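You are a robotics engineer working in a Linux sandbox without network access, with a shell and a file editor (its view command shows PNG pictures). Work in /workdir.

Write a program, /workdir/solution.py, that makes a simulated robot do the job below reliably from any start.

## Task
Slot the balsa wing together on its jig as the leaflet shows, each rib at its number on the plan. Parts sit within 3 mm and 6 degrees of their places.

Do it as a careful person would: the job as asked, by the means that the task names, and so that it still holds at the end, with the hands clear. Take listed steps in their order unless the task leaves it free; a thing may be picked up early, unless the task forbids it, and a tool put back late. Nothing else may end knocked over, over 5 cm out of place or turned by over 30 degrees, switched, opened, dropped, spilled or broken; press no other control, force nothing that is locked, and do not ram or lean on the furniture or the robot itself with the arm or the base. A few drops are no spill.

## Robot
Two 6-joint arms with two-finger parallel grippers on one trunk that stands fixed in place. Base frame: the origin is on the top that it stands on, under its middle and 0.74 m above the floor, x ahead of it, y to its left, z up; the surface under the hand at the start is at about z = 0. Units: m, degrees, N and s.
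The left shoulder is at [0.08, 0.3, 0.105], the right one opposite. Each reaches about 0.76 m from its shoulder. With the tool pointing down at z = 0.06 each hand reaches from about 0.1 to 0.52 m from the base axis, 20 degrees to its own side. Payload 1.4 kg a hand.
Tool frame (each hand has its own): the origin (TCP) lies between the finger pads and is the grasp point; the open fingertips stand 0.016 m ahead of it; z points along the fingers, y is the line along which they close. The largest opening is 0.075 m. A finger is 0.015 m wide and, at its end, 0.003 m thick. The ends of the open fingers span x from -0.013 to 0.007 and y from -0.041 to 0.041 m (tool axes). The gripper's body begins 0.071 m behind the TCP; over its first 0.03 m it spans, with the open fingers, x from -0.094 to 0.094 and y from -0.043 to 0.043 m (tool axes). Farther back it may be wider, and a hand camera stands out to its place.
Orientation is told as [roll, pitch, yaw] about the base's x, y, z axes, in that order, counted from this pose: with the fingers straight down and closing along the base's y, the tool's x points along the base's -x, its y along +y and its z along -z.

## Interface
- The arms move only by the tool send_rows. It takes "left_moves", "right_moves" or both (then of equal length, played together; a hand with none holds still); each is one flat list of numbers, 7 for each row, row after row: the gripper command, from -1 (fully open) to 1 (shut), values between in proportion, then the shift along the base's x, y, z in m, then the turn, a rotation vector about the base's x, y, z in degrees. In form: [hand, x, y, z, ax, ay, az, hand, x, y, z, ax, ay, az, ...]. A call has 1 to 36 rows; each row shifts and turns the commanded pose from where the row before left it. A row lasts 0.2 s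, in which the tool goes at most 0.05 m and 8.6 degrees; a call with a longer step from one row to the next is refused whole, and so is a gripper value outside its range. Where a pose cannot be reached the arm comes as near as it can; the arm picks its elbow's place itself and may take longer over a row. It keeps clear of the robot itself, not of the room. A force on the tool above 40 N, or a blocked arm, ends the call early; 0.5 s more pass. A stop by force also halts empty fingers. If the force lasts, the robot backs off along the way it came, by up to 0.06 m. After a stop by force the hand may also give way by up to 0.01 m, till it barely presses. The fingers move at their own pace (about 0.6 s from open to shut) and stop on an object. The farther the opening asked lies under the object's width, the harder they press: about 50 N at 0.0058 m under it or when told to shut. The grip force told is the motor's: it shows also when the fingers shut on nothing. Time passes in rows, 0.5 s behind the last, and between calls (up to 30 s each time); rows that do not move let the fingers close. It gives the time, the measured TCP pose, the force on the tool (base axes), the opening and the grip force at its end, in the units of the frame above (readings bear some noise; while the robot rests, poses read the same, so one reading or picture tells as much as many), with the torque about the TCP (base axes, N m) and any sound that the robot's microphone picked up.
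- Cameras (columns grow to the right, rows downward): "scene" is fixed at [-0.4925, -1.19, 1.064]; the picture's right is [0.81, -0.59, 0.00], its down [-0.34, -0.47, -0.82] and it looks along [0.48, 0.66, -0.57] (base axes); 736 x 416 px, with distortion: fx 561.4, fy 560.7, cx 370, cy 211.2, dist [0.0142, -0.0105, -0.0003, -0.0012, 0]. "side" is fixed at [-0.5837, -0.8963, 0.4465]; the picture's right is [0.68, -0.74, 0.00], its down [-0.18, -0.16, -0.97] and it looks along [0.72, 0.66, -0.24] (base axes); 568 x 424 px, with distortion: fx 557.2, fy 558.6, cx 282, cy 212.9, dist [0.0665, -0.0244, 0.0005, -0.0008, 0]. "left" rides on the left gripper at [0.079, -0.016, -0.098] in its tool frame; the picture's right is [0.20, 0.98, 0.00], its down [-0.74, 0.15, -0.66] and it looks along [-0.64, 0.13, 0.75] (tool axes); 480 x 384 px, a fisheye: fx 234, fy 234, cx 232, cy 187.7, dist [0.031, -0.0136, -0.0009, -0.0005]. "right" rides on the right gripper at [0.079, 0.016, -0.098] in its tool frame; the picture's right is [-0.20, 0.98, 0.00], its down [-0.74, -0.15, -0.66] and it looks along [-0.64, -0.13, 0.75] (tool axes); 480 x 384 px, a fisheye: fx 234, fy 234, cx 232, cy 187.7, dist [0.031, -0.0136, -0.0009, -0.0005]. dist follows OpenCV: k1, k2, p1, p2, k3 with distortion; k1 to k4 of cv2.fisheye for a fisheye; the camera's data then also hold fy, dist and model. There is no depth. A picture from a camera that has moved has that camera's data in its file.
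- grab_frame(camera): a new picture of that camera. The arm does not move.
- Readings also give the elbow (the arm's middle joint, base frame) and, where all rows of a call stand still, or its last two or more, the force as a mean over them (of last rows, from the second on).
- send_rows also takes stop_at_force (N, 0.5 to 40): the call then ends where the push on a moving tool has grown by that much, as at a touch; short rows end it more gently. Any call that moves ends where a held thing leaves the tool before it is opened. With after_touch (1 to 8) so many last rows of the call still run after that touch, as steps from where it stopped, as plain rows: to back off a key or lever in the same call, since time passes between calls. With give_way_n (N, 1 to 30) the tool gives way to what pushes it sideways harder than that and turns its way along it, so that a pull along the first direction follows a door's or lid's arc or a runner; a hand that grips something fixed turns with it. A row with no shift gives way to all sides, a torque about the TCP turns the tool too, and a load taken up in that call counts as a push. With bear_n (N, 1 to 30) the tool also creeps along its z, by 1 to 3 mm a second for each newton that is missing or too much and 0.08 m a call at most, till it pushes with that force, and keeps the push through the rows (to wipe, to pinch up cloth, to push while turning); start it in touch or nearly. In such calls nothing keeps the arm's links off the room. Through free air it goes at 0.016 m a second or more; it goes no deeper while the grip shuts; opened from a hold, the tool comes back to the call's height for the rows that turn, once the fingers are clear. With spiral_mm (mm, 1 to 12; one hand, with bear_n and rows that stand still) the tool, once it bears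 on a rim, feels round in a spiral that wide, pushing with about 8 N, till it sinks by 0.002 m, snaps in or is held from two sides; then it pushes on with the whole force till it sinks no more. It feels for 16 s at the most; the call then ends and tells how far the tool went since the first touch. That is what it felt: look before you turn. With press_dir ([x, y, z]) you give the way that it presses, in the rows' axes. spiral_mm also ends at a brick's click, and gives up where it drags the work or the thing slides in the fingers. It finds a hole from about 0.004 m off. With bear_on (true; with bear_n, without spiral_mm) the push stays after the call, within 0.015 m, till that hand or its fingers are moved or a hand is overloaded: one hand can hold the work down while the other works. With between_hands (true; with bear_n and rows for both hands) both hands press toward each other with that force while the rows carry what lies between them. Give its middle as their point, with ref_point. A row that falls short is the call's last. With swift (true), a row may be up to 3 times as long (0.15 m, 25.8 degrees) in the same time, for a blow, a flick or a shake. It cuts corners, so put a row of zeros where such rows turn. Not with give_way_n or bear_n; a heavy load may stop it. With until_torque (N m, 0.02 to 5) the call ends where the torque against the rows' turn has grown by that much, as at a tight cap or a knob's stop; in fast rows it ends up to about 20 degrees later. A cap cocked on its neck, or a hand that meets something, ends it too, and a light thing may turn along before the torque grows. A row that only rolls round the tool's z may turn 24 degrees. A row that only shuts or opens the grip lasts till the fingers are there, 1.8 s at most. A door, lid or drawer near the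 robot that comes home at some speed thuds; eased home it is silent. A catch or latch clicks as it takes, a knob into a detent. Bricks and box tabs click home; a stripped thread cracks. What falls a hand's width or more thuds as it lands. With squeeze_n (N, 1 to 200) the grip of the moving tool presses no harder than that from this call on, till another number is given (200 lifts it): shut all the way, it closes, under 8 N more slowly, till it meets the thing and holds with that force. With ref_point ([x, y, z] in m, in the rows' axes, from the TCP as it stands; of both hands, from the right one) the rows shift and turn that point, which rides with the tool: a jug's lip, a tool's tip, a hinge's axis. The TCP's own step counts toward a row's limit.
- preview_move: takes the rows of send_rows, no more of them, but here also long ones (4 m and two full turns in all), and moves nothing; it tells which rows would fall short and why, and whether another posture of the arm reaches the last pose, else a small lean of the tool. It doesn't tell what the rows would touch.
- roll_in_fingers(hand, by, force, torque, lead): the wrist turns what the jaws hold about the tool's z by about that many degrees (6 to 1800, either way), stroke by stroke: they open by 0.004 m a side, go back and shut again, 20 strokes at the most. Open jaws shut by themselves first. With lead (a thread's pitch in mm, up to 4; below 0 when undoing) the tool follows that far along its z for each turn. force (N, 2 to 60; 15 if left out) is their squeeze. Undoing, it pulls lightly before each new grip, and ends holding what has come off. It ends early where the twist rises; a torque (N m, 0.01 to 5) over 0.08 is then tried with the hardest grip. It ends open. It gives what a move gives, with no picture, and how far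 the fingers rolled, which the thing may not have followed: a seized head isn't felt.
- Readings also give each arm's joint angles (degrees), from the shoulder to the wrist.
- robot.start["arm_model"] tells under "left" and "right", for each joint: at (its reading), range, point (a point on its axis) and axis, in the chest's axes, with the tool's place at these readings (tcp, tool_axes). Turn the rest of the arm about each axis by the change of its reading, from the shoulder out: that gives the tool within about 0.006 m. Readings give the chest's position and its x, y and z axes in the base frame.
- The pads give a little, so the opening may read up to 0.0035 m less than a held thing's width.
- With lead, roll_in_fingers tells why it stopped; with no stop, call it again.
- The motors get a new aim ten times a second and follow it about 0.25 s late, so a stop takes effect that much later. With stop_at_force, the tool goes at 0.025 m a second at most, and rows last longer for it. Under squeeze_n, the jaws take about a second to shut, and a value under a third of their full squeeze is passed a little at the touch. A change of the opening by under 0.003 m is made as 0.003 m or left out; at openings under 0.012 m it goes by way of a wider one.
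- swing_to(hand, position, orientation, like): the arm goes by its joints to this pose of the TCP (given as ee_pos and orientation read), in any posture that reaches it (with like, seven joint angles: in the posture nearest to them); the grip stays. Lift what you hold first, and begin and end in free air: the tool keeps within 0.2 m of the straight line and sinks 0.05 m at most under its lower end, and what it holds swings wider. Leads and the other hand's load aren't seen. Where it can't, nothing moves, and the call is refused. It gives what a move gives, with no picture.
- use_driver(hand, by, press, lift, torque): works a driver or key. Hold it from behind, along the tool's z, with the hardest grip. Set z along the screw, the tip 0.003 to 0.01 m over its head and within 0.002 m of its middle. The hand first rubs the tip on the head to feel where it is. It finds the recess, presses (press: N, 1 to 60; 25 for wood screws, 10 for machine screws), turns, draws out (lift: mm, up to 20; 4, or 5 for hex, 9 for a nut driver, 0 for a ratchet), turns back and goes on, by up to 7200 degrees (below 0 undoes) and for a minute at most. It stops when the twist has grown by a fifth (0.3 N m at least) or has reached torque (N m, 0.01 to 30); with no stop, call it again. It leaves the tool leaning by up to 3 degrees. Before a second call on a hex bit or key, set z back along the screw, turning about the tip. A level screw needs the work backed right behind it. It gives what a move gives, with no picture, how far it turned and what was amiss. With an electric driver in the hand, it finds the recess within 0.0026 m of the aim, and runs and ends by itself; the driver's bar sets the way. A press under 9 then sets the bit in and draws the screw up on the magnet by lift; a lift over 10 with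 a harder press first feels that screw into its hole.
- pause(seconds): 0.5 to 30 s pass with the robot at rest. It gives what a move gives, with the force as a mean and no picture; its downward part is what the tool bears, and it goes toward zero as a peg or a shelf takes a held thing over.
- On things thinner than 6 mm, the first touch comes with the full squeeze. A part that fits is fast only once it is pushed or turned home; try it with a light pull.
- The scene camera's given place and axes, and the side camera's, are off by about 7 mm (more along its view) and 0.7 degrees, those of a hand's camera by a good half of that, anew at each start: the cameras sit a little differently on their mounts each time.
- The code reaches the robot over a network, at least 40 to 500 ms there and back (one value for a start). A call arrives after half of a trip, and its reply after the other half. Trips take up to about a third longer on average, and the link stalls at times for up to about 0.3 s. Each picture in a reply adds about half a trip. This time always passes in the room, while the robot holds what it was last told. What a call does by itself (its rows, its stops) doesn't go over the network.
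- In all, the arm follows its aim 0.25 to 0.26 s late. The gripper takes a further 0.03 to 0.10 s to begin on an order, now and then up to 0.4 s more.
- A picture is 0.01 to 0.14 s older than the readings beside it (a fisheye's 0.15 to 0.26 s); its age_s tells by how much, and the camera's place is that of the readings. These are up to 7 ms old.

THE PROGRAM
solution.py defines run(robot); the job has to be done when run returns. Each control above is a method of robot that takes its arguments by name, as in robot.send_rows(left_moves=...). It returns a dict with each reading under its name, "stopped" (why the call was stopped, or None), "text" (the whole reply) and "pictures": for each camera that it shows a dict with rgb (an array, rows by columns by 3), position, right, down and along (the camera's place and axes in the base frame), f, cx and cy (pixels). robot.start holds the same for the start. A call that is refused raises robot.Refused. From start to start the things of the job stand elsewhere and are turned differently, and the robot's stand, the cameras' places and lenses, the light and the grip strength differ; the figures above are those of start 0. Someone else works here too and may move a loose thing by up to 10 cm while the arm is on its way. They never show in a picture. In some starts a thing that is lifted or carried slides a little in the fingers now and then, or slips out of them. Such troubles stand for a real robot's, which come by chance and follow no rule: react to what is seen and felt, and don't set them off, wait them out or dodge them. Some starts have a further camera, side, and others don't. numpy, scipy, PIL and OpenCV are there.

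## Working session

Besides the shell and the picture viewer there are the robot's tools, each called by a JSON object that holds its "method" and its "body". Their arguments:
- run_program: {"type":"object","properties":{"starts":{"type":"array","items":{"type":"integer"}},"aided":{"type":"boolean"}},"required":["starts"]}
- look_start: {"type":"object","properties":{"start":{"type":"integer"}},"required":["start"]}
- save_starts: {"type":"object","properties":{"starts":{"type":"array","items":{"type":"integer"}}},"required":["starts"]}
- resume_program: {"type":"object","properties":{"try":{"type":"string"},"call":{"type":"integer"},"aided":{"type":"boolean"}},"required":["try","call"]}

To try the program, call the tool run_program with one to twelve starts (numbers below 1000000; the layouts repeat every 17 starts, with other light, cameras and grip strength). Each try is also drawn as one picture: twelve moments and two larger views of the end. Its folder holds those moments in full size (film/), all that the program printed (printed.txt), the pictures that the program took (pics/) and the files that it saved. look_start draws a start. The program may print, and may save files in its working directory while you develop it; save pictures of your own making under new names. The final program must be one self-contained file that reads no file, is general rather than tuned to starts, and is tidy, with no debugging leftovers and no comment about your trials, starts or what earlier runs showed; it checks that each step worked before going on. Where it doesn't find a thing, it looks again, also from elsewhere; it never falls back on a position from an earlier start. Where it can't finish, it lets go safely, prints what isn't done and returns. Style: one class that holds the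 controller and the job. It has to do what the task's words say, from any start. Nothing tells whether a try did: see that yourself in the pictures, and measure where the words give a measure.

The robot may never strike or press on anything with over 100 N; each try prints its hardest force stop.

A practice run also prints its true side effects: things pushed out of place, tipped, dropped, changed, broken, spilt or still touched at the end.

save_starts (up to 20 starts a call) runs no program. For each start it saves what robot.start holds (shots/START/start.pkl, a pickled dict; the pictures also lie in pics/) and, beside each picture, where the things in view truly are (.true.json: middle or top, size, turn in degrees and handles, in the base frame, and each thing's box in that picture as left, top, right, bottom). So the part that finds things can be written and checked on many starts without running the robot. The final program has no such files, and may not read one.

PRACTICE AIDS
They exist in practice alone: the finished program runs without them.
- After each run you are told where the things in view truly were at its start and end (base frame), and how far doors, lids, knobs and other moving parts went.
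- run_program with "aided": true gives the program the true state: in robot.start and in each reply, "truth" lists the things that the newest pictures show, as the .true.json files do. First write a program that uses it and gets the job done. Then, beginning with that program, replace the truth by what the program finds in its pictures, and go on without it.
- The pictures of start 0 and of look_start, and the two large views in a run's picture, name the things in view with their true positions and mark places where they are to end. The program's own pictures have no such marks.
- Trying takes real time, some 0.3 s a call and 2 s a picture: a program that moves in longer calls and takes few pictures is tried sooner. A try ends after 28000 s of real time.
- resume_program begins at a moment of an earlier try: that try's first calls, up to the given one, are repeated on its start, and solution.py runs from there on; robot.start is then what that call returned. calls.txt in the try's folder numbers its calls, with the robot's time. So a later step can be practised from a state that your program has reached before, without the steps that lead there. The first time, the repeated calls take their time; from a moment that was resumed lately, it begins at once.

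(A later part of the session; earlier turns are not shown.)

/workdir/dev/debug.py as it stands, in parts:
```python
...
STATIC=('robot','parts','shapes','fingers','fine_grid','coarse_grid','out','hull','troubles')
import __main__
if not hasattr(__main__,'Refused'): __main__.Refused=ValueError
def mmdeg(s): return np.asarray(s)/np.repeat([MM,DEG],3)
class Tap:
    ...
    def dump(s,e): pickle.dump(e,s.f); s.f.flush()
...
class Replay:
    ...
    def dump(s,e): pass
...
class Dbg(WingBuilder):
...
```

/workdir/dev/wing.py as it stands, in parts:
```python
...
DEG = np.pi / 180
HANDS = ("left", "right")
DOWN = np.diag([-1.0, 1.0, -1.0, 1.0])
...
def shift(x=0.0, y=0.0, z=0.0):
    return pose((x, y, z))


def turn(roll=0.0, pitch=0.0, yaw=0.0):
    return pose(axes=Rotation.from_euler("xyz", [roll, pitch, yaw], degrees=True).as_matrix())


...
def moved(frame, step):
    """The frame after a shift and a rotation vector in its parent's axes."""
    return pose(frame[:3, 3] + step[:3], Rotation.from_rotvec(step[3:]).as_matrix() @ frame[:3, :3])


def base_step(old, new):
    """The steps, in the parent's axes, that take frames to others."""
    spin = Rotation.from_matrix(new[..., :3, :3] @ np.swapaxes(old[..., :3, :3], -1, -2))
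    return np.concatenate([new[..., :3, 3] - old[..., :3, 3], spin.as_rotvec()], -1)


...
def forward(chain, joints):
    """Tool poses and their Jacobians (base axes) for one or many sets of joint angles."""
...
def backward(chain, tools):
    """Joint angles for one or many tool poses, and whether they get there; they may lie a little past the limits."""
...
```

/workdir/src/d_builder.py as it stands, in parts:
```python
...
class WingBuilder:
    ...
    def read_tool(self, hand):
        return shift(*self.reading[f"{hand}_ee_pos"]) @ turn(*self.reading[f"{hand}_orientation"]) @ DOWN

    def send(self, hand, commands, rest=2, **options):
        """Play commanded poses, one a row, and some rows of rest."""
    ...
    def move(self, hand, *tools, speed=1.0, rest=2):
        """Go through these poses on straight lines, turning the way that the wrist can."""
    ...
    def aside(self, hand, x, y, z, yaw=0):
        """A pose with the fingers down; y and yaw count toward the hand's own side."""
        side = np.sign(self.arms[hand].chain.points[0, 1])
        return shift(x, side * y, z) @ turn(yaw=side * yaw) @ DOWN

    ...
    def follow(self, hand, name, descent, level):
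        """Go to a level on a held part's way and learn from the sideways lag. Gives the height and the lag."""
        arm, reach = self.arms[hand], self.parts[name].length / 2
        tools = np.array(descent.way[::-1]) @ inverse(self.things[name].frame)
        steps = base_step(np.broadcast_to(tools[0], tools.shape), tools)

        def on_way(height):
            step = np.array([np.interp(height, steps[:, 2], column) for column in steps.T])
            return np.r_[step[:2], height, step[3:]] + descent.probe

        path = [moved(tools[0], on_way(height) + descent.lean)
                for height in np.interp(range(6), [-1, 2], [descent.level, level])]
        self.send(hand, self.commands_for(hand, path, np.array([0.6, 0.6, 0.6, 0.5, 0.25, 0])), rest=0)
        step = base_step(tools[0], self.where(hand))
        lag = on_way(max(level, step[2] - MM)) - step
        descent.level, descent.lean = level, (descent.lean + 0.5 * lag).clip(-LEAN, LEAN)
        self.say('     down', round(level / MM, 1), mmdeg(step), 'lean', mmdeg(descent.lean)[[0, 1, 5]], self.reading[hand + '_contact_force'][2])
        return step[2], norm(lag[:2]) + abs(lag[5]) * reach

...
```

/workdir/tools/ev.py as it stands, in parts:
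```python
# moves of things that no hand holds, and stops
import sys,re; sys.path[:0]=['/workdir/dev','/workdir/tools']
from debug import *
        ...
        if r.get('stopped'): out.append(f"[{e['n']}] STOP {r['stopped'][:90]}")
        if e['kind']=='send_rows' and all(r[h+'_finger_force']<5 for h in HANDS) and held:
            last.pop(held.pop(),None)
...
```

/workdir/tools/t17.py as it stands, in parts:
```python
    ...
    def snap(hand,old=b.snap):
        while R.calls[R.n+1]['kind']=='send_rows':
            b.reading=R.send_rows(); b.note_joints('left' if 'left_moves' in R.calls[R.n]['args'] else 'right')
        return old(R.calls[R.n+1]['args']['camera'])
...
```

```bash
cd /workdir && cat > tools/t19.py <<'E'
import sys,re; sys.path[:0]=['/workdir/dev','/workdir/tools']
from debug import *
def load(run,st):
    f=f'/tmp/j_{run}_{st}.pkl'
    if os.path.exists(f): return pickle.load(open(f,'rb'))
    R=Replay(run,st); b=Dbg(R); out={h:[] for h in HANDS}
    first={h:b.read_tool(h) for h in HANDS}
    cmd={h:shift(.4,.3 if h=='left' else -.3,.13)@DOWN for h in HANDS}
    print(st,[mmdeg(base_step(cmd[h],first[h])).round(1) for h in HANDS])
    for n in sorted(R.calls):
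        e=R.calls[n]
        if e['kind']!='send_rows': continue
        if e['r']['stopped']: break
        h='left' if 'left_moves' in e['args'] else 'right'
        P=[cmd[h]]
        for r in np.array(e['args'][h+'_moves']).reshape(-1,7): P.append(moved(P[-1],r[1:]*np.repeat([1,DEG],3)))
        cmd[h]=P[-1]; b.reading=e['r']; ch=b.arms[h].chain
        out[h].append(dict(n=n,cmd=backward(ch,np.array(P))[0]/DEG,q=backward(ch,b.read_tool(h))[0]/DEG,jr=np.delete(e['r'][h+'_joint angles'],2),z=e['r'][h+'_ee_pos'][2],F=e['r'][h+'_contact_force'],T=e['r'][h+'_ft_torque'],J=forward(ch,backward(ch,b.read_tool(h))[0])[1]))
    pickle.dump(out,open(f,'wb')); return out
if __name__=='__main__':
  for st in (5,3,11,16):
    o=load(12,st)
    for h in HANDS:
        rows=[]
        for j in range(6):
            up,dn=[],[]
            for e in o[h]:
                c=e['cmd'][:,j]; d=np.diff(c); d=d[abs(d)>1e-3]
                if len(d)<2 or e['z']<.065: continue
                k=len(d)-1
                while k>0 and np.sign(d[k-1])==np.sign(d[-1]): k-=1
                if abs(d[k:].sum())>3: (up if d[-1]>0 else dn).append(c[-1]-e['q'][j])
            rows.append(f"{np.median(up):+.2f}({np.std(up):.2f})/{np.median(dn):+.2f}({np.std(dn):.2f})")
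        print(st,h[0],*rows)
E
python tools/t19.py 2>/dev/null
```

```text
5 [array([-0.7, -3.9, -5.4, -0.6, -0.5,  0.4]), array([-0.1,  3. ,  0.7,  0.5, -0.5, -0.4])]
5 l -0.04(0.47)/-0.17(0.27) +0.49(0.57)/-0.33(0.97) -0.57(1.13)/-1.26(0.86) +1.82(0.64)/+0.63(0.93) +1.10(0.06)/+0.44(0.00) -0.17(0.35)/-0.93(0.40)
5 r -0.12(0.29)/+0.10(0.34) +0.69(0.59)/+0.23(0.54) +0.22(1.08)/-0.53(1.58) +0.60(1.17)/-0.70(0.94) +0.67(0.48)/+0.09(0.00) -0.11(0.50)/-0.93(0.24)
3 [array([ -0.2,  -3. , -12.4,  -0.4,  -0.5,   0.4]), array([-0.6,  3.3,  0.6,  0.5, -0.4, -0.4])]
3 l +0.10(0.47)/+0.09(0.34) +0.13(0.54)/-0.53(0.56) -1.87(0.94)/-2.65(0.76) +3.41(0.51)/+2.30(0.84) +0.82(0.35)/+0.38(0.00) +0.07(0.35)/-0.28(0.40)
3 r +0.40(0.41)/+0.01(0.42) +0.27(0.56)/-0.41(0.75) +1.75(0.91)/+0.68(0.81) -0.04(0.56)/-1.34(0.51) +0.37(0.40)/-0.10(0.13) +0.24(0.43)/-0.68(0.28)
11 [array([-0.6, -3.6,  5.7, -0.6, -0.4,  0.5]), array([-0.5,  3.1,  0.8,  0.5, -0.4, -0.5])]
11 l +0.15(0.38)/-0.24(0.36) -0.15(0.56)/-0.46(0.50) +2.08(0.78)/+1.94(0.86) -0.96(0.45)/-1.91(0.62) +1.04(0.26)/+0.08(0.07) -0.14(0.40)/-0.96(0.36)
11 r -0.57(0.39)/-0.49(0.28) +0.41(0.90)/-0.26(1.13) +0.69(1.42)/+0.02(2.06) -0.03(1.37)/-1.24(1.03) +0.59(0.42)/-0.08(0.53) -0.34(0.33)/-1.28(0.26)
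16 [array([-0.1, -3.5,  0.3, -0.5, -0.4,  0.4]), array([-0.1,  2.7,  0.5,  0.4, -0.5, -0.5])]
16 l +0.15(0.36)/+0.10(0.29) +0.18(0.29)/-0.09(0.49) +0.28(0.59)/+0.32(0.48) +0.48(0.38)/-0.67(0.39) +1.01(0.14)/+0.14(0.00) +0.18(0.31)/-0.62(0.28)
16 r -0.29(0.33)/-0.02(0.19) +0.65(0.43)/-0.38(0.46) +0.48(0.59)/-0.62(0.53) +0.83(0.29)/-0.41(0.24) +0.55(0.00)/+nan(nan) -0.40(0.37)/-1.02(0.29)
```

```bash
cd /workdir && cp solution.py dev/stub.py && cat > dev/exp1.py <<'E'
from debug import *
def job(b):
    out=[]; h='right'; a=b.arms[h]
    b.move('left',b.aside('left',.24,.42,.13,30))
    for T in (shift(.29,.11,.075)@turn(0,10,0)@DOWN, shift(.29,-.12,.075)@DOWN):
        b.move(h,T); q=backward(a.chain,a.command)[0]; rec=[]
        def go(d,rows):
            nonlocal q
            path=q+np.outer(np.linspace(0,1,rows+1)[1:],d*DEG*np.array([1,1,-1,1,1,1])); q=path[-1]
            b.send(h,forward(a.chain,path)[0],rest=0); rec.append((q/DEG,a.joints/DEG,b.reading[h+'_contact_force'],b.reading[h+'_ft_torque'],forward(a.chain,a.joints)[1]))
        for d in [.12]*12+[0,0]+[-.12]*20+[0,0]+[.12]*16: go(d,1)
        for d in [.6]*3+[-1.6,-.6,-.6,1.4,.3,-1.4,-.3,1.5]: go(d,3)
        out.append(rec)
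    pickle.dump(out,open('exp.pkl','wb'))
E
cat > solution.py <<'E'
import sys; sys.path.insert(0,'/workdir/dev')
from exp1 import *
def run(robot): go(robot,job)
E
```

```text
(no output)
```

{"method": "run_program", "body": {"starts": [5,0], "aided": true}}

```text
start 5: the program ran to its end; ended at 121 s after 129 calls; force stops 0; side effects: none; picture: runs/013_start5/film.png
truly, at the start (base frame, m): number one rib middle [0.388, -0.329, 0.018], turned 180.0 degrees; number two rib middle [0.289, -0.326, 0.018], turned -180.0 degrees; number three rib middle [0.454, -0.324, 0.018], turned 180.0 degrees; number four rib middle [0.223, -0.322, 0.018], turned -180.0 degrees; number five rib middle [0.355, -0.32, 0.018], turned -180.0 degrees; number six rib middle [0.487, -0.317, 0.018], turned -180.0 degrees; number seven rib middle [0.256, -0.315, 0.018], turned -180.0 degrees; number eight rib middle [0.421, -0.313, 0.018], turned -180.0 degrees; number nine rib middle [0.322, -0.311, 0.018], turned -180.0 degrees; main spar middle [0.201, 0.088, 0.018], turned -35.0 degrees; rear spar middle [0.383, 0.239, 0.018], turned 1.0 degrees; trailing edge strip middle [0.38, 0.372, 0.016], turned 6.0 degrees; leading edge dowel middle [0.383, 0.286, 0.016], turned 0.0 degrees; top spar middle [0.383, 0.32, 0.016], turned 0.0 degrees; wing tip block middle [0.456, -0.147, 0.008], turned -14.0 degrees; black gear middle [0.343, -0.51, 0.019], turned -90.0 degrees
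truly, at the end (base frame, m): number one rib middle [0.388, -0.329, 0.018], turned 180.0 degrees; number two rib middle [0.289, -0.326, 0.018], turned -180.0 degrees; number three rib middle [0.454, -0.324, 0.018], turned 180.0 degrees; number four rib middle [0.223, -0.322, 0.018], turned -180.0 degrees; number five rib middle [0.355, -0.32, 0.018], turned -180.0 degrees; number six rib middle [0.487, -0.317, 0.018], turned -180.0 degrees; number seven rib middle [0.256, -0.315, 0.018], turned -180.0 degrees; number eight rib middle [0.421, -0.313, 0.018], turned -180.0 degrees; number nine rib middle [0.322, -0.311, 0.018], turned -180.0 degrees; main spar middle [0.201, 0.088, 0.018], turned -35.0 degrees; rear spar middle [0.383, 0.239, 0.018], turned 1.0 degrees; trailing edge strip middle [0.38, 0.372, 0.016], turned 6.0 degrees; leading edge dowel middle [0.383, 0.286, 0.016], turned 0.0 degrees; top spar middle [0.383, 0.32, 0.016], turned 0.0 degrees; wing tip block middle [0.456, -0.147, 0.008], turned -14.0 degrees; wing leaflet middle [0.623, -0.035, 0.133], turned -90.0 degrees
calls 129 sim 120.9 cpu 1 wall 72

start 0: the program ran to its end; ended at 120 s after 129 calls; force stops 0; side effects: none; picture: runs/013_start0/film.png
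truly, at the start (base frame, m): number one rib middle [0.388, -0.329, 0.018], turned 180.0 degrees; number two rib middle [0.289, -0.326, 0.018], turned -180.0 degrees; number three rib middle [0.454, -0.324, 0.018], turned 180.0 degrees; number four rib middle [0.223, -0.322, 0.018], turned -180.0 degrees; number five rib middle [0.355, -0.32, 0.018], turned -180.0 degrees; number six rib middle [0.487, -0.317, 0.018], turned -180.0 degrees; number seven rib middle [0.256, -0.315, 0.018], turned -180.0 degrees; number eight rib middle [0.421, -0.313, 0.018], turned -180.0 degrees; number nine rib middle [0.322, -0.311, 0.018], turned -180.0 degrees; main spar middle [0.261, 0.022, 0.019], turned 129.0 degrees; rear spar middle [0.381, 0.254, 0.018], turned 0.0 degrees; trailing edge strip middle [0.38, 0.372, 0.016], turned 6.0 degrees; leading edge dowel middle [0.383, 0.286, 0.016], turned 0.0 degrees; top spar middle [0.383, 0.32, 0.016], turned 0.0 degrees; wing tip block middle [0.452, -0.018, 0.008], turned 9.0 degrees; black gear middle [0.343, -0.51, 0.019], turned -90.0 degrees
truly, at the end (base frame, m): number one rib middle [0.388, -0.329, 0.018], turned 180.0 degrees; number two rib middle [0.289, -0.326, 0.018], turned -180.0 degrees; number three rib middle [0.454, -0.324, 0.018], turned 180.0 degrees; number four rib middle [0.223, -0.322, 0.018], turned -180.0 degrees; number five rib middle [0.355, -0.32, 0.018], turned -180.0 degrees; number six rib middle [0.487, -0.317, 0.018], turned -180.0 degrees; number seven rib middle [0.256, -0.315, 0.018], turned -180.0 degrees; number eight rib middle [0.421, -0.313, 0.018], turned -180.0 degrees; number nine rib middle [0.322, -0.311, 0.018], turned -180.0 degrees; main spar middle [0.261, 0.022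, 0.019], turned 129.0 degrees; rear spar middle [0.381, 0.254, 0.018], turned 0.0 degrees; trailing edge strip middle [0.38, 0.372, 0.016], turned 6.0 degrees; leading edge dowel middle [0.383, 0.286, 0.016], turned 0.0 degrees; top spar middle [0.383, 0.32, 0.016], turned 0.0 degrees; wing tip block middle [0.452, -0.018, 0.008], turned 9.0 degrees; wing leaflet middle [0.623, -0.001, 0.133], turned -89.0 degrees
calls 129 sim 119.7 cpu 1 wall 68
```

```bash
cd /workdir && cat > tools/t20.py <<'E'
import pickle,numpy as np,cv2,glob
W,H=300,200; im=np.full((4*H,6*W,3),255,np.uint8); r=0
for f in sorted(glob.glob('runs/013_*/exp.pkl')):
    for rec in pickle.load(open(f,'rb')):
        c=np.array([e[0] for e in rec]); q=np.array([e[1] for e in rec])
        for j in range(6):
            cv2.rectangle(im,(j*W,r*H),((j+1)*W,(r+1)*H),(0,0,0))
            for y,col in ((c[:,j]-c[:,j].mean(),(160,160,160)),(q[:,j]-q[:,j].mean(),(0,0,255)),((c-q)[:,j]-(c-q)[:,j].mean(),(255,0,0))):
                cv2.polylines(im,[np.c_[j*W+np.linspace(3,W-3,len(y)),r*H+H/2-y*60].astype(np.int32)],False,col,1,cv2.LINE_AA)
        r+=1
cv2.imwrite('v/m.png',im)
E
python tools/t20.py
```

```text
(no output)
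```

View /workdir/v/m.png

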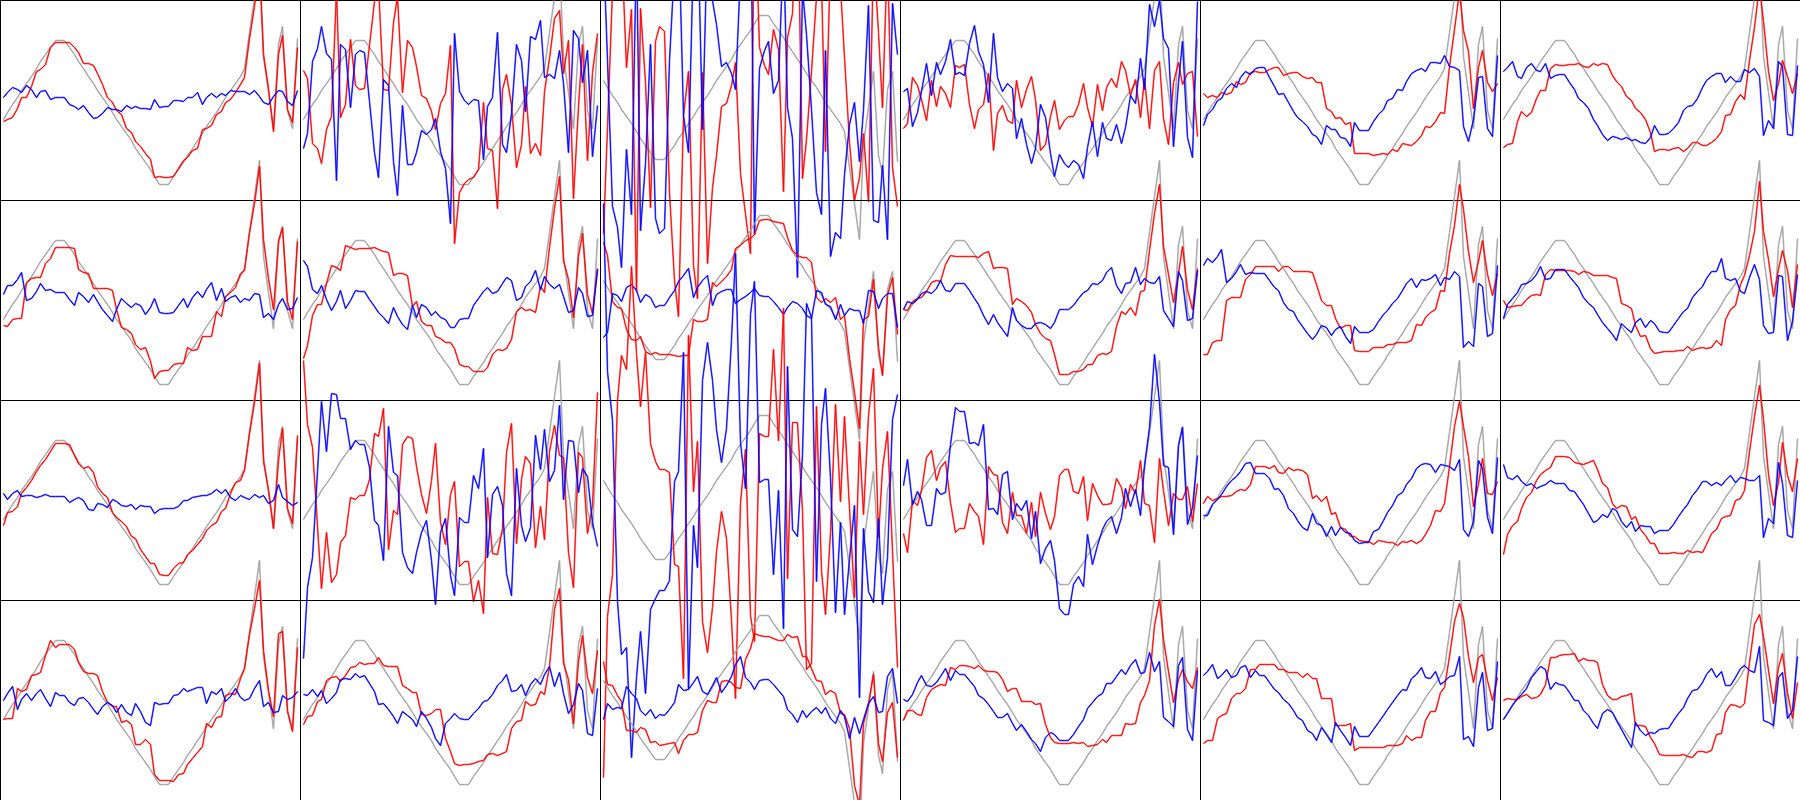

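```bash
cd /workdir && cp dev/stub.py solution.py && cat solution.py && cat mk && ls . tools dev runs | head -150 && wc -l src/*
```

```text
import sys; sys.path.insert(0,'/workdir/dev')
from debug import *
def run(robot): go(robot)
#!/bin/sh
cd /workdir && cat src/[a-z]_*.py > dev/wing.py
.:
dev
mk
pics
runs
shots
solution.py
src
start0
tools
v

dev:
__pycache__
base.py
cam.py
debug.py
ex.py
exp1.py
kin.py
model.py
plan0.py
stub.py
vis.py
wing.py

runs:
002_start3
003_start3
004_start11
004_start12
004_start3
005_start3
006_start11
006_start12
007_start11
007_start12
008_start9
009_start1
009_start10
009_start11
009_start16
009_start2
009_start5
010_start12
011_start0
011_start12
011_start7
012_start0
012_start11
012_start13
012_start16
012_start2
012_start3
012_start5
012_start7
013_start0
013_start5

tools:
ba.py
dl.sh
ed.py
ev.py
fitfinger.py
fitjig.py
fitrib.py
fitstick.py
lg.py
mo.sh
mont.py
ov.py
prep.py
rect.py
show.py
t1.py
t10.py
t11.py
t12.py
t13.py
t14.py
t15.py
t16.py
t17.py
t18.py
t19.py
t2.py
t20.py
t3.py
t4.py
t5.py
t6.py
t7.py
t8.py
t9.py
  156 src/a_geometry.py
  215 src/b_shapes.py
  367 src/c_vision.py
  721 src/d_builder.py
 1459 total
```

```bash
cd /workdir && cat src/a_geometry.py src/b_shapes.py
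```

```text
"""Slots the balsa wing together on its jig.

The hand cameras' pictures are compared with drawings of the jig, the racks and
the parts. One Kalman filter turns these fits into the places of all things and
the errors of the arms. Each part is picked, steered over its place by sight,
lowered, let go and checked before the next one is begun.

Lengths are in metres, except in the shapes' outlines and where marked with MM.
"""
from itertools import product
from types import SimpleNamespace as Record

import cv2
import numpy as np
from scipy.optimize import linear_sum_assignment
from scipy.spatial import ConvexHull
from scipy.spatial.transform import Rotation

MM = 1e-3
DEG = np.pi / 180
HANDS = ("left", "right")
DOWN = np.diag([-1.0, 1.0, -1.0, 1.0])


# ---------------------------------------------------------------- geometry

def norm(vectors):
    return np.linalg.norm(vectors, axis=-1)


def unit(vectors):
    return vectors / (norm(vectors)[..., None] + 1e-15)


def skew(v):
    return np.array([[0, -v[2], v[1]], [v[2], 0, -v[0]], [-v[1], v[0], 0]])


def pose(place=(0, 0, 0), axes=np.eye(3)):
    frame = np.eye(4)
    frame[:3, :3], frame[:3, 3] = axes, place
    return frame


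def pose_from_axes(place, axes):
    u, _, v = np.linalg.svd(np.transpose(axes))
    return pose(place, u @ v)


def shift(x=0.0, y=0.0, z=0.0):
    return pose((x, y, z))


def turn(roll=0.0, pitch=0.0, yaw=0.0):
    return pose(axes=Rotation.from_euler("xyz", [roll, pitch, yaw], degrees=True).as_matrix())


def inverse(frame):
    return pose(-frame[:3, :3].T @ frame[:3, 3], frame[:3, :3].T)


def apply(frame, points):
    return np.asarray(points) @ frame[:3, :3].T + frame[:3, 3]


def nudged(frame, step):
    """The frame after a shift and a rotation vector in its own axes."""
    return frame @ pose(step[:3], Rotation.from_rotvec(step[3:]).as_matrix())


def own_step(old, new):
    """The step, in its own axes, that takes one frame to another."""
    change = inverse(old) @ new
    return np.r_[change[:3, 3], Rotation.from_matrix(change[:3, :3]).as_rotvec()]


def moved(frame, step):
    """The frame after a shift and a rotation vector in its parent's axes."""
    return pose(frame[:3, 3] + step[:3], Rotation.from_rotvec(step[3:]).as_matrix() @ frame[:3, :3])


def base_step(old, new):
    """The steps, in the parent's axes, that take frames to others."""
    spin = Rotation.from_matrix(new[..., :3, :3] @ np.swapaxes(old[..., :3, :3], -1, -2))
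    return np.concatenate([new[..., :3, 3] - old[..., :3, 3], spin.as_rotvec()], -1)


def adjoint(frame):
    axes = frame[:3, :3]
    return np.block([[axes, skew(frame[:3, 3]) @ axes], [np.zeros((3, 3)), axes]])


def doubt(millimetres, degrees):
    """The covariance of a pose from its spreads along and about its axes."""
    return np.diag(np.r_[np.ones(3) * millimetres * MM, np.ones(3) * degrees * DEG] ** 2)


def spread(counts):
    """For runs of these lengths: each element's run and its index within it."""
    run = np.repeat(np.arange(len(counts)), counts)
    return run, np.arange(len(run)) - np.repeat(np.cumsum(counts) - counts, counts)


# -------------------------------------------------------------- kinematics

def make_chain(start, hand):
    model = start["arm_model"][hand]
    chest = pose_from_axes(start["chest position"], start["chest axes"])
    real = norm(model["axis"]) > 0.5
    return Record(home=np.radians(model["at"])[real], limits=np.radians(model["range"])[real].T,
                  points=apply(chest, model["point"])[real],
                  axes=unit(np.array(model["axis"])[real] @ chest[:3, :3].T),
                  tool=chest @ pose_from_axes(model["tcp"], model["tool_axes"]))


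def forward(chain, joints):
    """Tool poses and their Jacobians (base axes) for one or many sets of joint angles."""
    frame = np.broadcast_to(np.eye(4), joints.shape[:-1] + (4, 4))
    points, axes = [], []
    for point, axis, angle in zip(chain.points, chain.axes, (joints - chain.home).T):
        points.append(frame[..., :3, :3] @ point + frame[..., :3, 3])
        axes.append(frame[..., :3, :3] @ axis)
        screw = np.zeros((4, 4))
        screw[:3, :3], screw[:3, 3] = skew(axis), skew(point) @ axis
        angle = np.asarray(angle)[..., None, None]
        frame = frame @ (np.eye(4) + np.sin(angle) * screw + (1 - np.cos(angle)) * (screw @ screw))
    frame = frame @ chain.tool
    points, axes = np.stack(points, -1), np.stack(axes, -1)
    return frame, np.concatenate([np.cross(axes, frame[..., :3, 3:] - points, axis=-2), axes], -2)


def backward(chain, tools):
    """Joint angles for one or many tool poses, and whether they get there; they may lie a little past the limits."""
    joints = np.broadcast_to(chain.home, tools.shape[:-2] + (6,)).copy()
    weight, excess = np.repeat([1, 0.2], 3), np.array([10, 10, 0, 10, 0, 10]) * DEG
    away = tools[..., :3, 3] - chain.points[0]
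    joints[..., 0] = np.arctan2(away[..., 1], away[..., 0]) * chain.axes[0, 2]
    frames, slopes = forward(chain, joints)
    joints[..., 5] += (base_step(frames, tools)[..., 3:] * slopes[..., 3:, 5]).sum(-1)
    for _ in range(25):
        frames, slopes = forward(chain, joints)
        miss = base_step(frames, tools) * weight
        if abs(miss).max() < 1e-6:
            break
        slopes = np.swapaxes(slopes, -1, -2) * weight
        step = np.linalg.solve(slopes @ np.swapaxes(slopes, -1, -2) + 1e-5 * np.eye(6), slopes @ miss[..., None])
        step = step[..., 0] / np.maximum(1, abs(step).max(-2) / 0.4)
        joints = np.clip(joints + step, chain.limits[0] - excess, chain.limits[1] + excess)
    return joints, norm(miss) < 1e-4


def within_reach(chain, tools):
    """These poses, or the nearest that keep every joint off its limits."""
    return forward(chain, backward(chain, tools)[0].clip(chain.limits[0] + 2 * DEG, chain.limits[1] - 2 * DEG))[0]


# ------------------------------------------------------------------ shapes

COLOURS = dict(mat=(0.50, 0.50, 0.50), paper=(1.0, 1.0, 1.0), board=(0.45, 0.30, 0.20),
               blue=(0.27, 0.46, 0.72), steel=(0.68, 0.68, 0.66), rack=(0.30, 0.30, 0.31),
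               balsa=(1.05, 0.90, 0.62), ply=(0.98, 0.74, 0.48), beech=(0.95, 0.72, 0.45),
               walnut=(0.60, 0.39, 0.28), cedar=(0.86, 0.49, 0.33), finger=(0.26, 0.26, 0.26))
BOARD = 12
REAR = 46
SWEEP = 0.1125
STATIONS = range(160, -161, -40)
POSTS = (140, -100)
PINS = [(94.85 + SWEEP * y, y) for y in (100, -140)]
FINGERTIP = 16 * MM


def ring(u, v, radius, count):
    return [(u + radius * np.cos(a), v + radius * np.sin(a)) for a in np.arange(count) * 2 * np.pi / count]


def notch(at, half, rim, floor, chamfer=1.5):
    """A chamfered notch of an outline; half is negative where the outline runs backward."""
    wide, knee = half + np.sign(half) * chamfer, rim + np.sign(floor - rim) * chamfer
    return [(at - wide, rim), (at - half, knee), (at - half, floor),
            (at + half, floor), (at + half, knee), (at + wide, rim)]


def loft(colour, *pairs):
    """A solid between two loops; further pairs of loops are holes through it."""
    return Record(colour=colour, sides=colour, pairs=pairs)


def prism(colour, axis, span, *loops):
    return loft(colour, *[[np.insert(np.array(loop, float), axis, end, 1) for end in span] for loop in loops])


def box(colour, x, y, z):
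    return prism(colour, 2, z, [(x[0], y[0]), (x[1], y[0]), (x[1], y[1]), (x[0], y[1])])


def make_shape(solids, lines=()):
    """Faces, edges and sample points of solids. Lines (start, end, half spacing) are printed on the first one."""
    loops, colours, edges = [], [], []
    for solid in solids:
        cap, hull = len(loops), ConvexHull(np.vstack(solid.pairs[0])).equations
        for hole, pair in enumerate(solid.pairs):
            low, high = np.array(pair, float) * MM
            if (np.cross(low, np.roll(low, -1, 0)).sum(0) @ (high - low).mean(0) > 0) == bool(hole):
                low, high = low[::-1], high[::-1]
            if not hole:
                loops += [low[::-1], high]
                colours += [COLOURS[solid.colour]] * 2
            first = len(loops)
            for i in range(len(low)):
                loops.append(np.array([low[i - 1], low[i], high[i], high[i - 1]]))
                recess = -(hull @ [*loops[-1].mean(0) / MM, 1]).max()
                colours.append(np.multiply(COLOURS[solid.sides], max(1 - 0.11 * recess, 0.55)))
                edges += [(low[i - 1], low[i], (cap, first + i), 0), (high[i - 1], high[i], (cap + 1, first + i), 0),
                          (low[i], high[i], (first + i, first + (i + 1) % len(low)), 0)]
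    edges += [(np.array(a) * MM, np.array(b) * MM, (1, 1), half * MM) for a, b, half in lines]
    starts, ends, faces, halves = map(np.array, zip(*edges))
    normals = np.array([unit(np.cross(p - p[0], np.roll(p, -1, 0) - p[0]).sum(0)) for p in loops])
    runs, lengths, printed = ends - starts, norm(ends - starts), faces[:, 0] == faces[:, 1]
    shape = Record(loops=loops, normals=normals, centres=np.array([p.mean(0) for p in loops]), corners=starts,
                   middle=(starts.min(0) + starts.max(0)) / 2, colours=np.array(colours))

    counts = np.ceil(lengths / (6 * MM)).astype(int) * ~printed
    edge, index = spread(counts)
    share = ((index[:, None] + [0, 1]) / counts[edge, None])[..., None]
    shape.pieces, shape.piece_faces = starts[edge, None] * (1 - share) + ends[edge, None] * share, faces[edge]

    counts = np.ceil(lengths / np.where(lengths > 30 * MM, 4 * MM, 2 * MM) - 0.3).astype(int).clip(1)
    edge, index = spread(counts)
    along = runs[edge] / (counts[edge, None] + 0.4)
    shape.sample_faces = faces[edge]
    shape.sharp = ((normals[faces[:, 0]] * normals[faces[:, 1]]).sum(1) < 0.85)[edge]
    shape.samples = dict(point=starts[edge] + along * (index[:, None] + 0.7), along=along, printed=printed[edge],
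                         across=np.cross(unit(along), [0, 0, 1]) * halves[edge, None],
                         stretch=edge * 20 + index // 10)
    return shape


def jig_shape():
    board = box("paper", (-59.75, 135.35), (-211.5, 191.7), (0, BOARD))
    board.sides = "board"
    solids = [board, box("blue", (-37.9, 61.9), (168.7, 179.8), (BOARD, BOARD + 22)),
              box("blue", (2, 27.9), (-202.9, -194.8), (BOARD, BOARD + 5.9))]
    for y, (x, gap) in product(POSTS, ((0, 2.8), (REAR, 2.3))):
        post = ((gap, 0), (9, 0), (9, 8.1), (gap + 1.5, 8.1), (gap, 6.6))
        solids.append(box("steel", (x - gap, x + gap), (y - 1.5, y + 1.5), (BOARD, BOARD + 3.5)))
        solids += [prism("blue", 1, (y - 5, y + 5), [(x + side * u, BOARD + v) for u, v in post]) for side in (-1, 1)]
    for pin in PINS:
        rings = [[(*p, BOARD + z) for p in ring(*pin, radius, 12)] for z, radius in ((0, 2.5), (9, 2.5), (11, 1.5))]
        solids += [loft("steel", rings[:2]), loft("steel", rings[1:])]
    lines = [((-37, y, BOARD), (86 + SWEEP * y, y, BOARD), 1.55) for y in STATIONS[:-1]]
    lines += [((x, 167, BOARD), (x, -160, BOARD), half) for x, half in ((0, 2.55), (REAR, 2.05), (-31.28, 4.05))]
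    lines += [((x + 160 * SWEEP, 160, BOARD), (x - 160 * SWEEP, -160, BOARD), 0) for x in (81.84, 104.02)]
    return make_shape(solids, lines)


def rib_rack_shape():
    ends = [-149] + [33 * slot + side for slot in range(-4, 5) for side in (-1.9, 1.9)] + [149]
    rails = [box("blue", (x - 4.7, x + 4.7), y, (6, 13.5)) for x in (-20, 60) for y in zip(ends[::2], ends[1::2])]
    return make_shape([box("rack", (-38, 71.5), (-148.5, 148.5), (0, 6))] + rails)


def stick_rack_shape():
    solids = [box("rack", (74, 94), (-97.2, 87.2), (0, 3.6))]
    for y in (95, -105):
        solids.append(box("rack", (-13.8, 182), (y - 7.8, y + 7.8), (0, 12)))
        for (x, gap), side in product(((0, 3), (32, 2.5), (64, 4.5), (98, 3.5)), (-1, 1)):
            solids.append(box("blue", (x + side * gap, x + side * (gap + 5.6)), (y - 5.8, y + 5.8), (12, 15.6)))
    return make_shape(solids)


def spar_shape(colour, width, height, floor):
    outline = [(-175, 0)] + [p for y in sorted(POSTS) for p in notch(y, 1.8, 0, 4)] + [(168, 0), (168, height)]
    outline += [p for y in STATIONS for p in notch(y, -1.75, height, floor)] + [(-175, height)]
    return make_shape([prism(colour, 0, (-width / 2, width / 2), outline)])


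def trailing_edge_shape():
    outline = [(104, -162), (104, 168), (81.85, 168)]
    for y in STATIONS:
        outline += [(81.85, y + 2.2), (87.75, y + 2.2), (87.75, max(y - 2.2, -161.9)), (81.85, y - 2.2)]
    outline = [(x + SWEEP * y, y) for x, y in outline[:-1]]
    flat = inverse(TRAILING_EDGE)[:2]
    loops = [np.array(loop) @ flat[:, :2].T + flat[:, 3] / MM for loop in [outline] + [ring(*p, 2.8, 8) for p in PINS]]
    return make_shape([prism("balsa", 2, (0, 7.1), *loops)])


def rib_tail(number):
    return 109.5 - 4.5 * number


def rib_shape(number):
    tail = rib_tail(number)
    outline = [(-38, 4.5), (-35, 0)] + notch(0, 2.8, 0, 7.2) + notch(REAR, 2.4, 0, 5.8) + [(tail, 0)]
    outline += [(tail * share, z) for share, z in ((1, 7), (0.8, 12.2), (0.6, 16.7), (0.4, 20.5), (0.2, 23.2))]
    outline += notch(0, -3.35, 24, 16.3, 1.7)
    outline += [(-12, 22.7), (-20, 19.7), (-26.9, 15), (-26.9, 3.3), (-35.5, 3.3), (-35.5, 8), (-38, 8)]
    return make_shape([prism("ply", 1, (-1.5, 1.5), outline, ring(-14.7, 9.9, 3.3, 8), ring(33.9, 9.9, 3.3, 8))])


def tip_shape():
    outline = [(-36.5, 15)]
    for x, half in ((0, 3), (REAR, 2.5)):
        outline += [(x - half, 15), (x - half, 1.9), (x + half, 1.9), (x + half, 15)]
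    outline += [(85, 15), (83.5, 10.5), (78, -0.3), (60.1, -10.2), (36.8, -15.2), (12.4, -16.2), (-9.9, -13.3),
                (-24.9, -6.4), (-34.7, 4.6)]
    return make_shape([prism("balsa", 2, (0, 16), outline)])


def finger_shape(side):
    """One finger in the tool's axes, with the gripper shut."""
    stations = ((16, -5.9, -0.1, 2.92), (-11.1, -29.3, 0.63, 7.72), (-53.3, -68.7, 3.73, 25.4), (-61, -90, 3.73, 25.4))
    loops = [[(x, side * y, z) for x, y in ((6.5, inner), (6.5, outer), (far, outer), (far, inner))]
             for z, far, inner, outer in stations]
    return make_shape([loft("finger", pair) for pair in zip(loops, loops[1:])])


TRAILING_EDGE = shift(93 * MM) @ turn(yaw=-np.arctan(SWEEP) / DEG)
STICKS = ("main spar", "rear spar", "trailing edge", "dowel", "top spar")
RIBS = tuple(f"rib {number}" for number in range(1, 10))
ORDER = STICKS[:3] + RIBS + ("tip block",) + STICKS[3:]
RIB_SLOTS = [shift(0, 33 * MM * slot, 6 * MM) for slot in range(-4, 5)]
STICK_BERTHS = [shift(x * MM, y * MM, 12 * MM) for x, y in ((0, 0), (32, 0), (150.4, -5.1), (64, -8), (98, -8))]
RACKS = {"stick rack": dict(zip(STICKS, STICK_BERTHS)), "rib rack": dict(zip(RIBS, RIB_SLOTS))}


def make_part(shape, seat, width, holds, pinch, way):
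    """A part with its seat on the jig, the ways to hold it and the way into its seat.

    It is pinched across its width at one of the holds along it (best first), with the fingertips at the height
    pinch above its foot. The way lists its poses in the seat's axes, beginning in free air.
    """
    size = np.ptp(shape.corners, axis=0)
    along, grips, costs, askew = int(size.argmax()), [], [], []
    for (rank, hold), flip, pitch, roll in product(enumerate(holds), (0, 180), range(-40, 41, 10),
                                                   (0, -18, 18) if width > 25 else (0,)):
        tip = np.eye(3)[along] * hold + [0, 0, pinch + 8 * abs(np.sin(pitch * DEG)) * (pinch < 6)]
        grips.append(pose(tip * MM) @ turn(roll, pitch, flip - 90 * along) @ DOWN @ shift(3 * MM, 0, -FINGERTIP))
        costs.append(0.3 * rank + (pitch / 20) ** 2 + abs(roll) / 3)
        askew.append(roll != 0)
    return Record(shape=shape, seat=shift(z=BOARD * MM) @ seat, width=width * MM, length=size.max(), along=along,
                  across=1 - along, grips=np.array(grips), costs=np.array(costs), askew=np.array(askew), way=way)


def make_parts():
    def way(*places):
        return [shift(0, y * MM, z * MM) for y, z in places]

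    bays, past_stop = (-20, 20, -60, 60), way((-5, 16), (1, 11), (0.8, 3), (0, 0))
    dowel = make_shape([prism("beech", 1, (-162, 168), ring(0, 4, 3.97, 16))])
    top_spar = make_shape([box("cedar", (-2.95, 2.95), (-162, 168), (0, 8))])
    heel_first = [frame @ shift(y=-16.2 * MM) @ turn(roll=17) @ shift(y=16.2 * MM)
                  for frame in way((-0.5, 17), (0.6, 7), (1.2, 0))]
    nose_first = [shift(z=z * MM) @ turn(pitch=pitch) for z, pitch in ((19, -1.5), (4, -1.5), (0, 0))]
    parts = {
        "main spar": make_part(spar_shape("walnut", 5, 14.1, 7.1), shift(), 5, bays, 4, past_stop),
        "rear spar": make_part(spar_shape("balsa", 4, 11.1, 5.5), shift(REAR * MM), 4, bays, 3, past_stop),
        "trailing edge": make_part(trailing_edge_shape(), TRAILING_EDGE, 22, bays, 1.8, way((0, 16), (0, 0))),
        "tip block": make_part(tip_shape(), shift(y=-178 * MM), 31, (21,), 9, heel_first),
        "dowel": make_part(dowel, shift(-31.25 * MM, 0, 3.3 * MM), 8, bays, 0, way((-5, 18), (-4, 16), (0.8, 14), (0.3, 10), (0, 0))),
        "top spar": make_part(top_spar, shift(z=16.3 * MM), 6, bays, 1, way((-1, 13), (-0.7, 0)))}
    for number, (name, y) in enumerate(zip(RIBS, STATIONS), 1):
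        parts[name] = make_part(rib_shape(number), shift(y=y * MM), 3, (21,), 10, nose_first)
    return parts


def part_doubt(part, millimetres, degrees):
    """Like doubt, with the axes named in this order: along the part, across it, up."""
    order = [part.along, part.across, 2]
    return doubt(np.array(millimetres)[order], np.array(degrees)[order])
```

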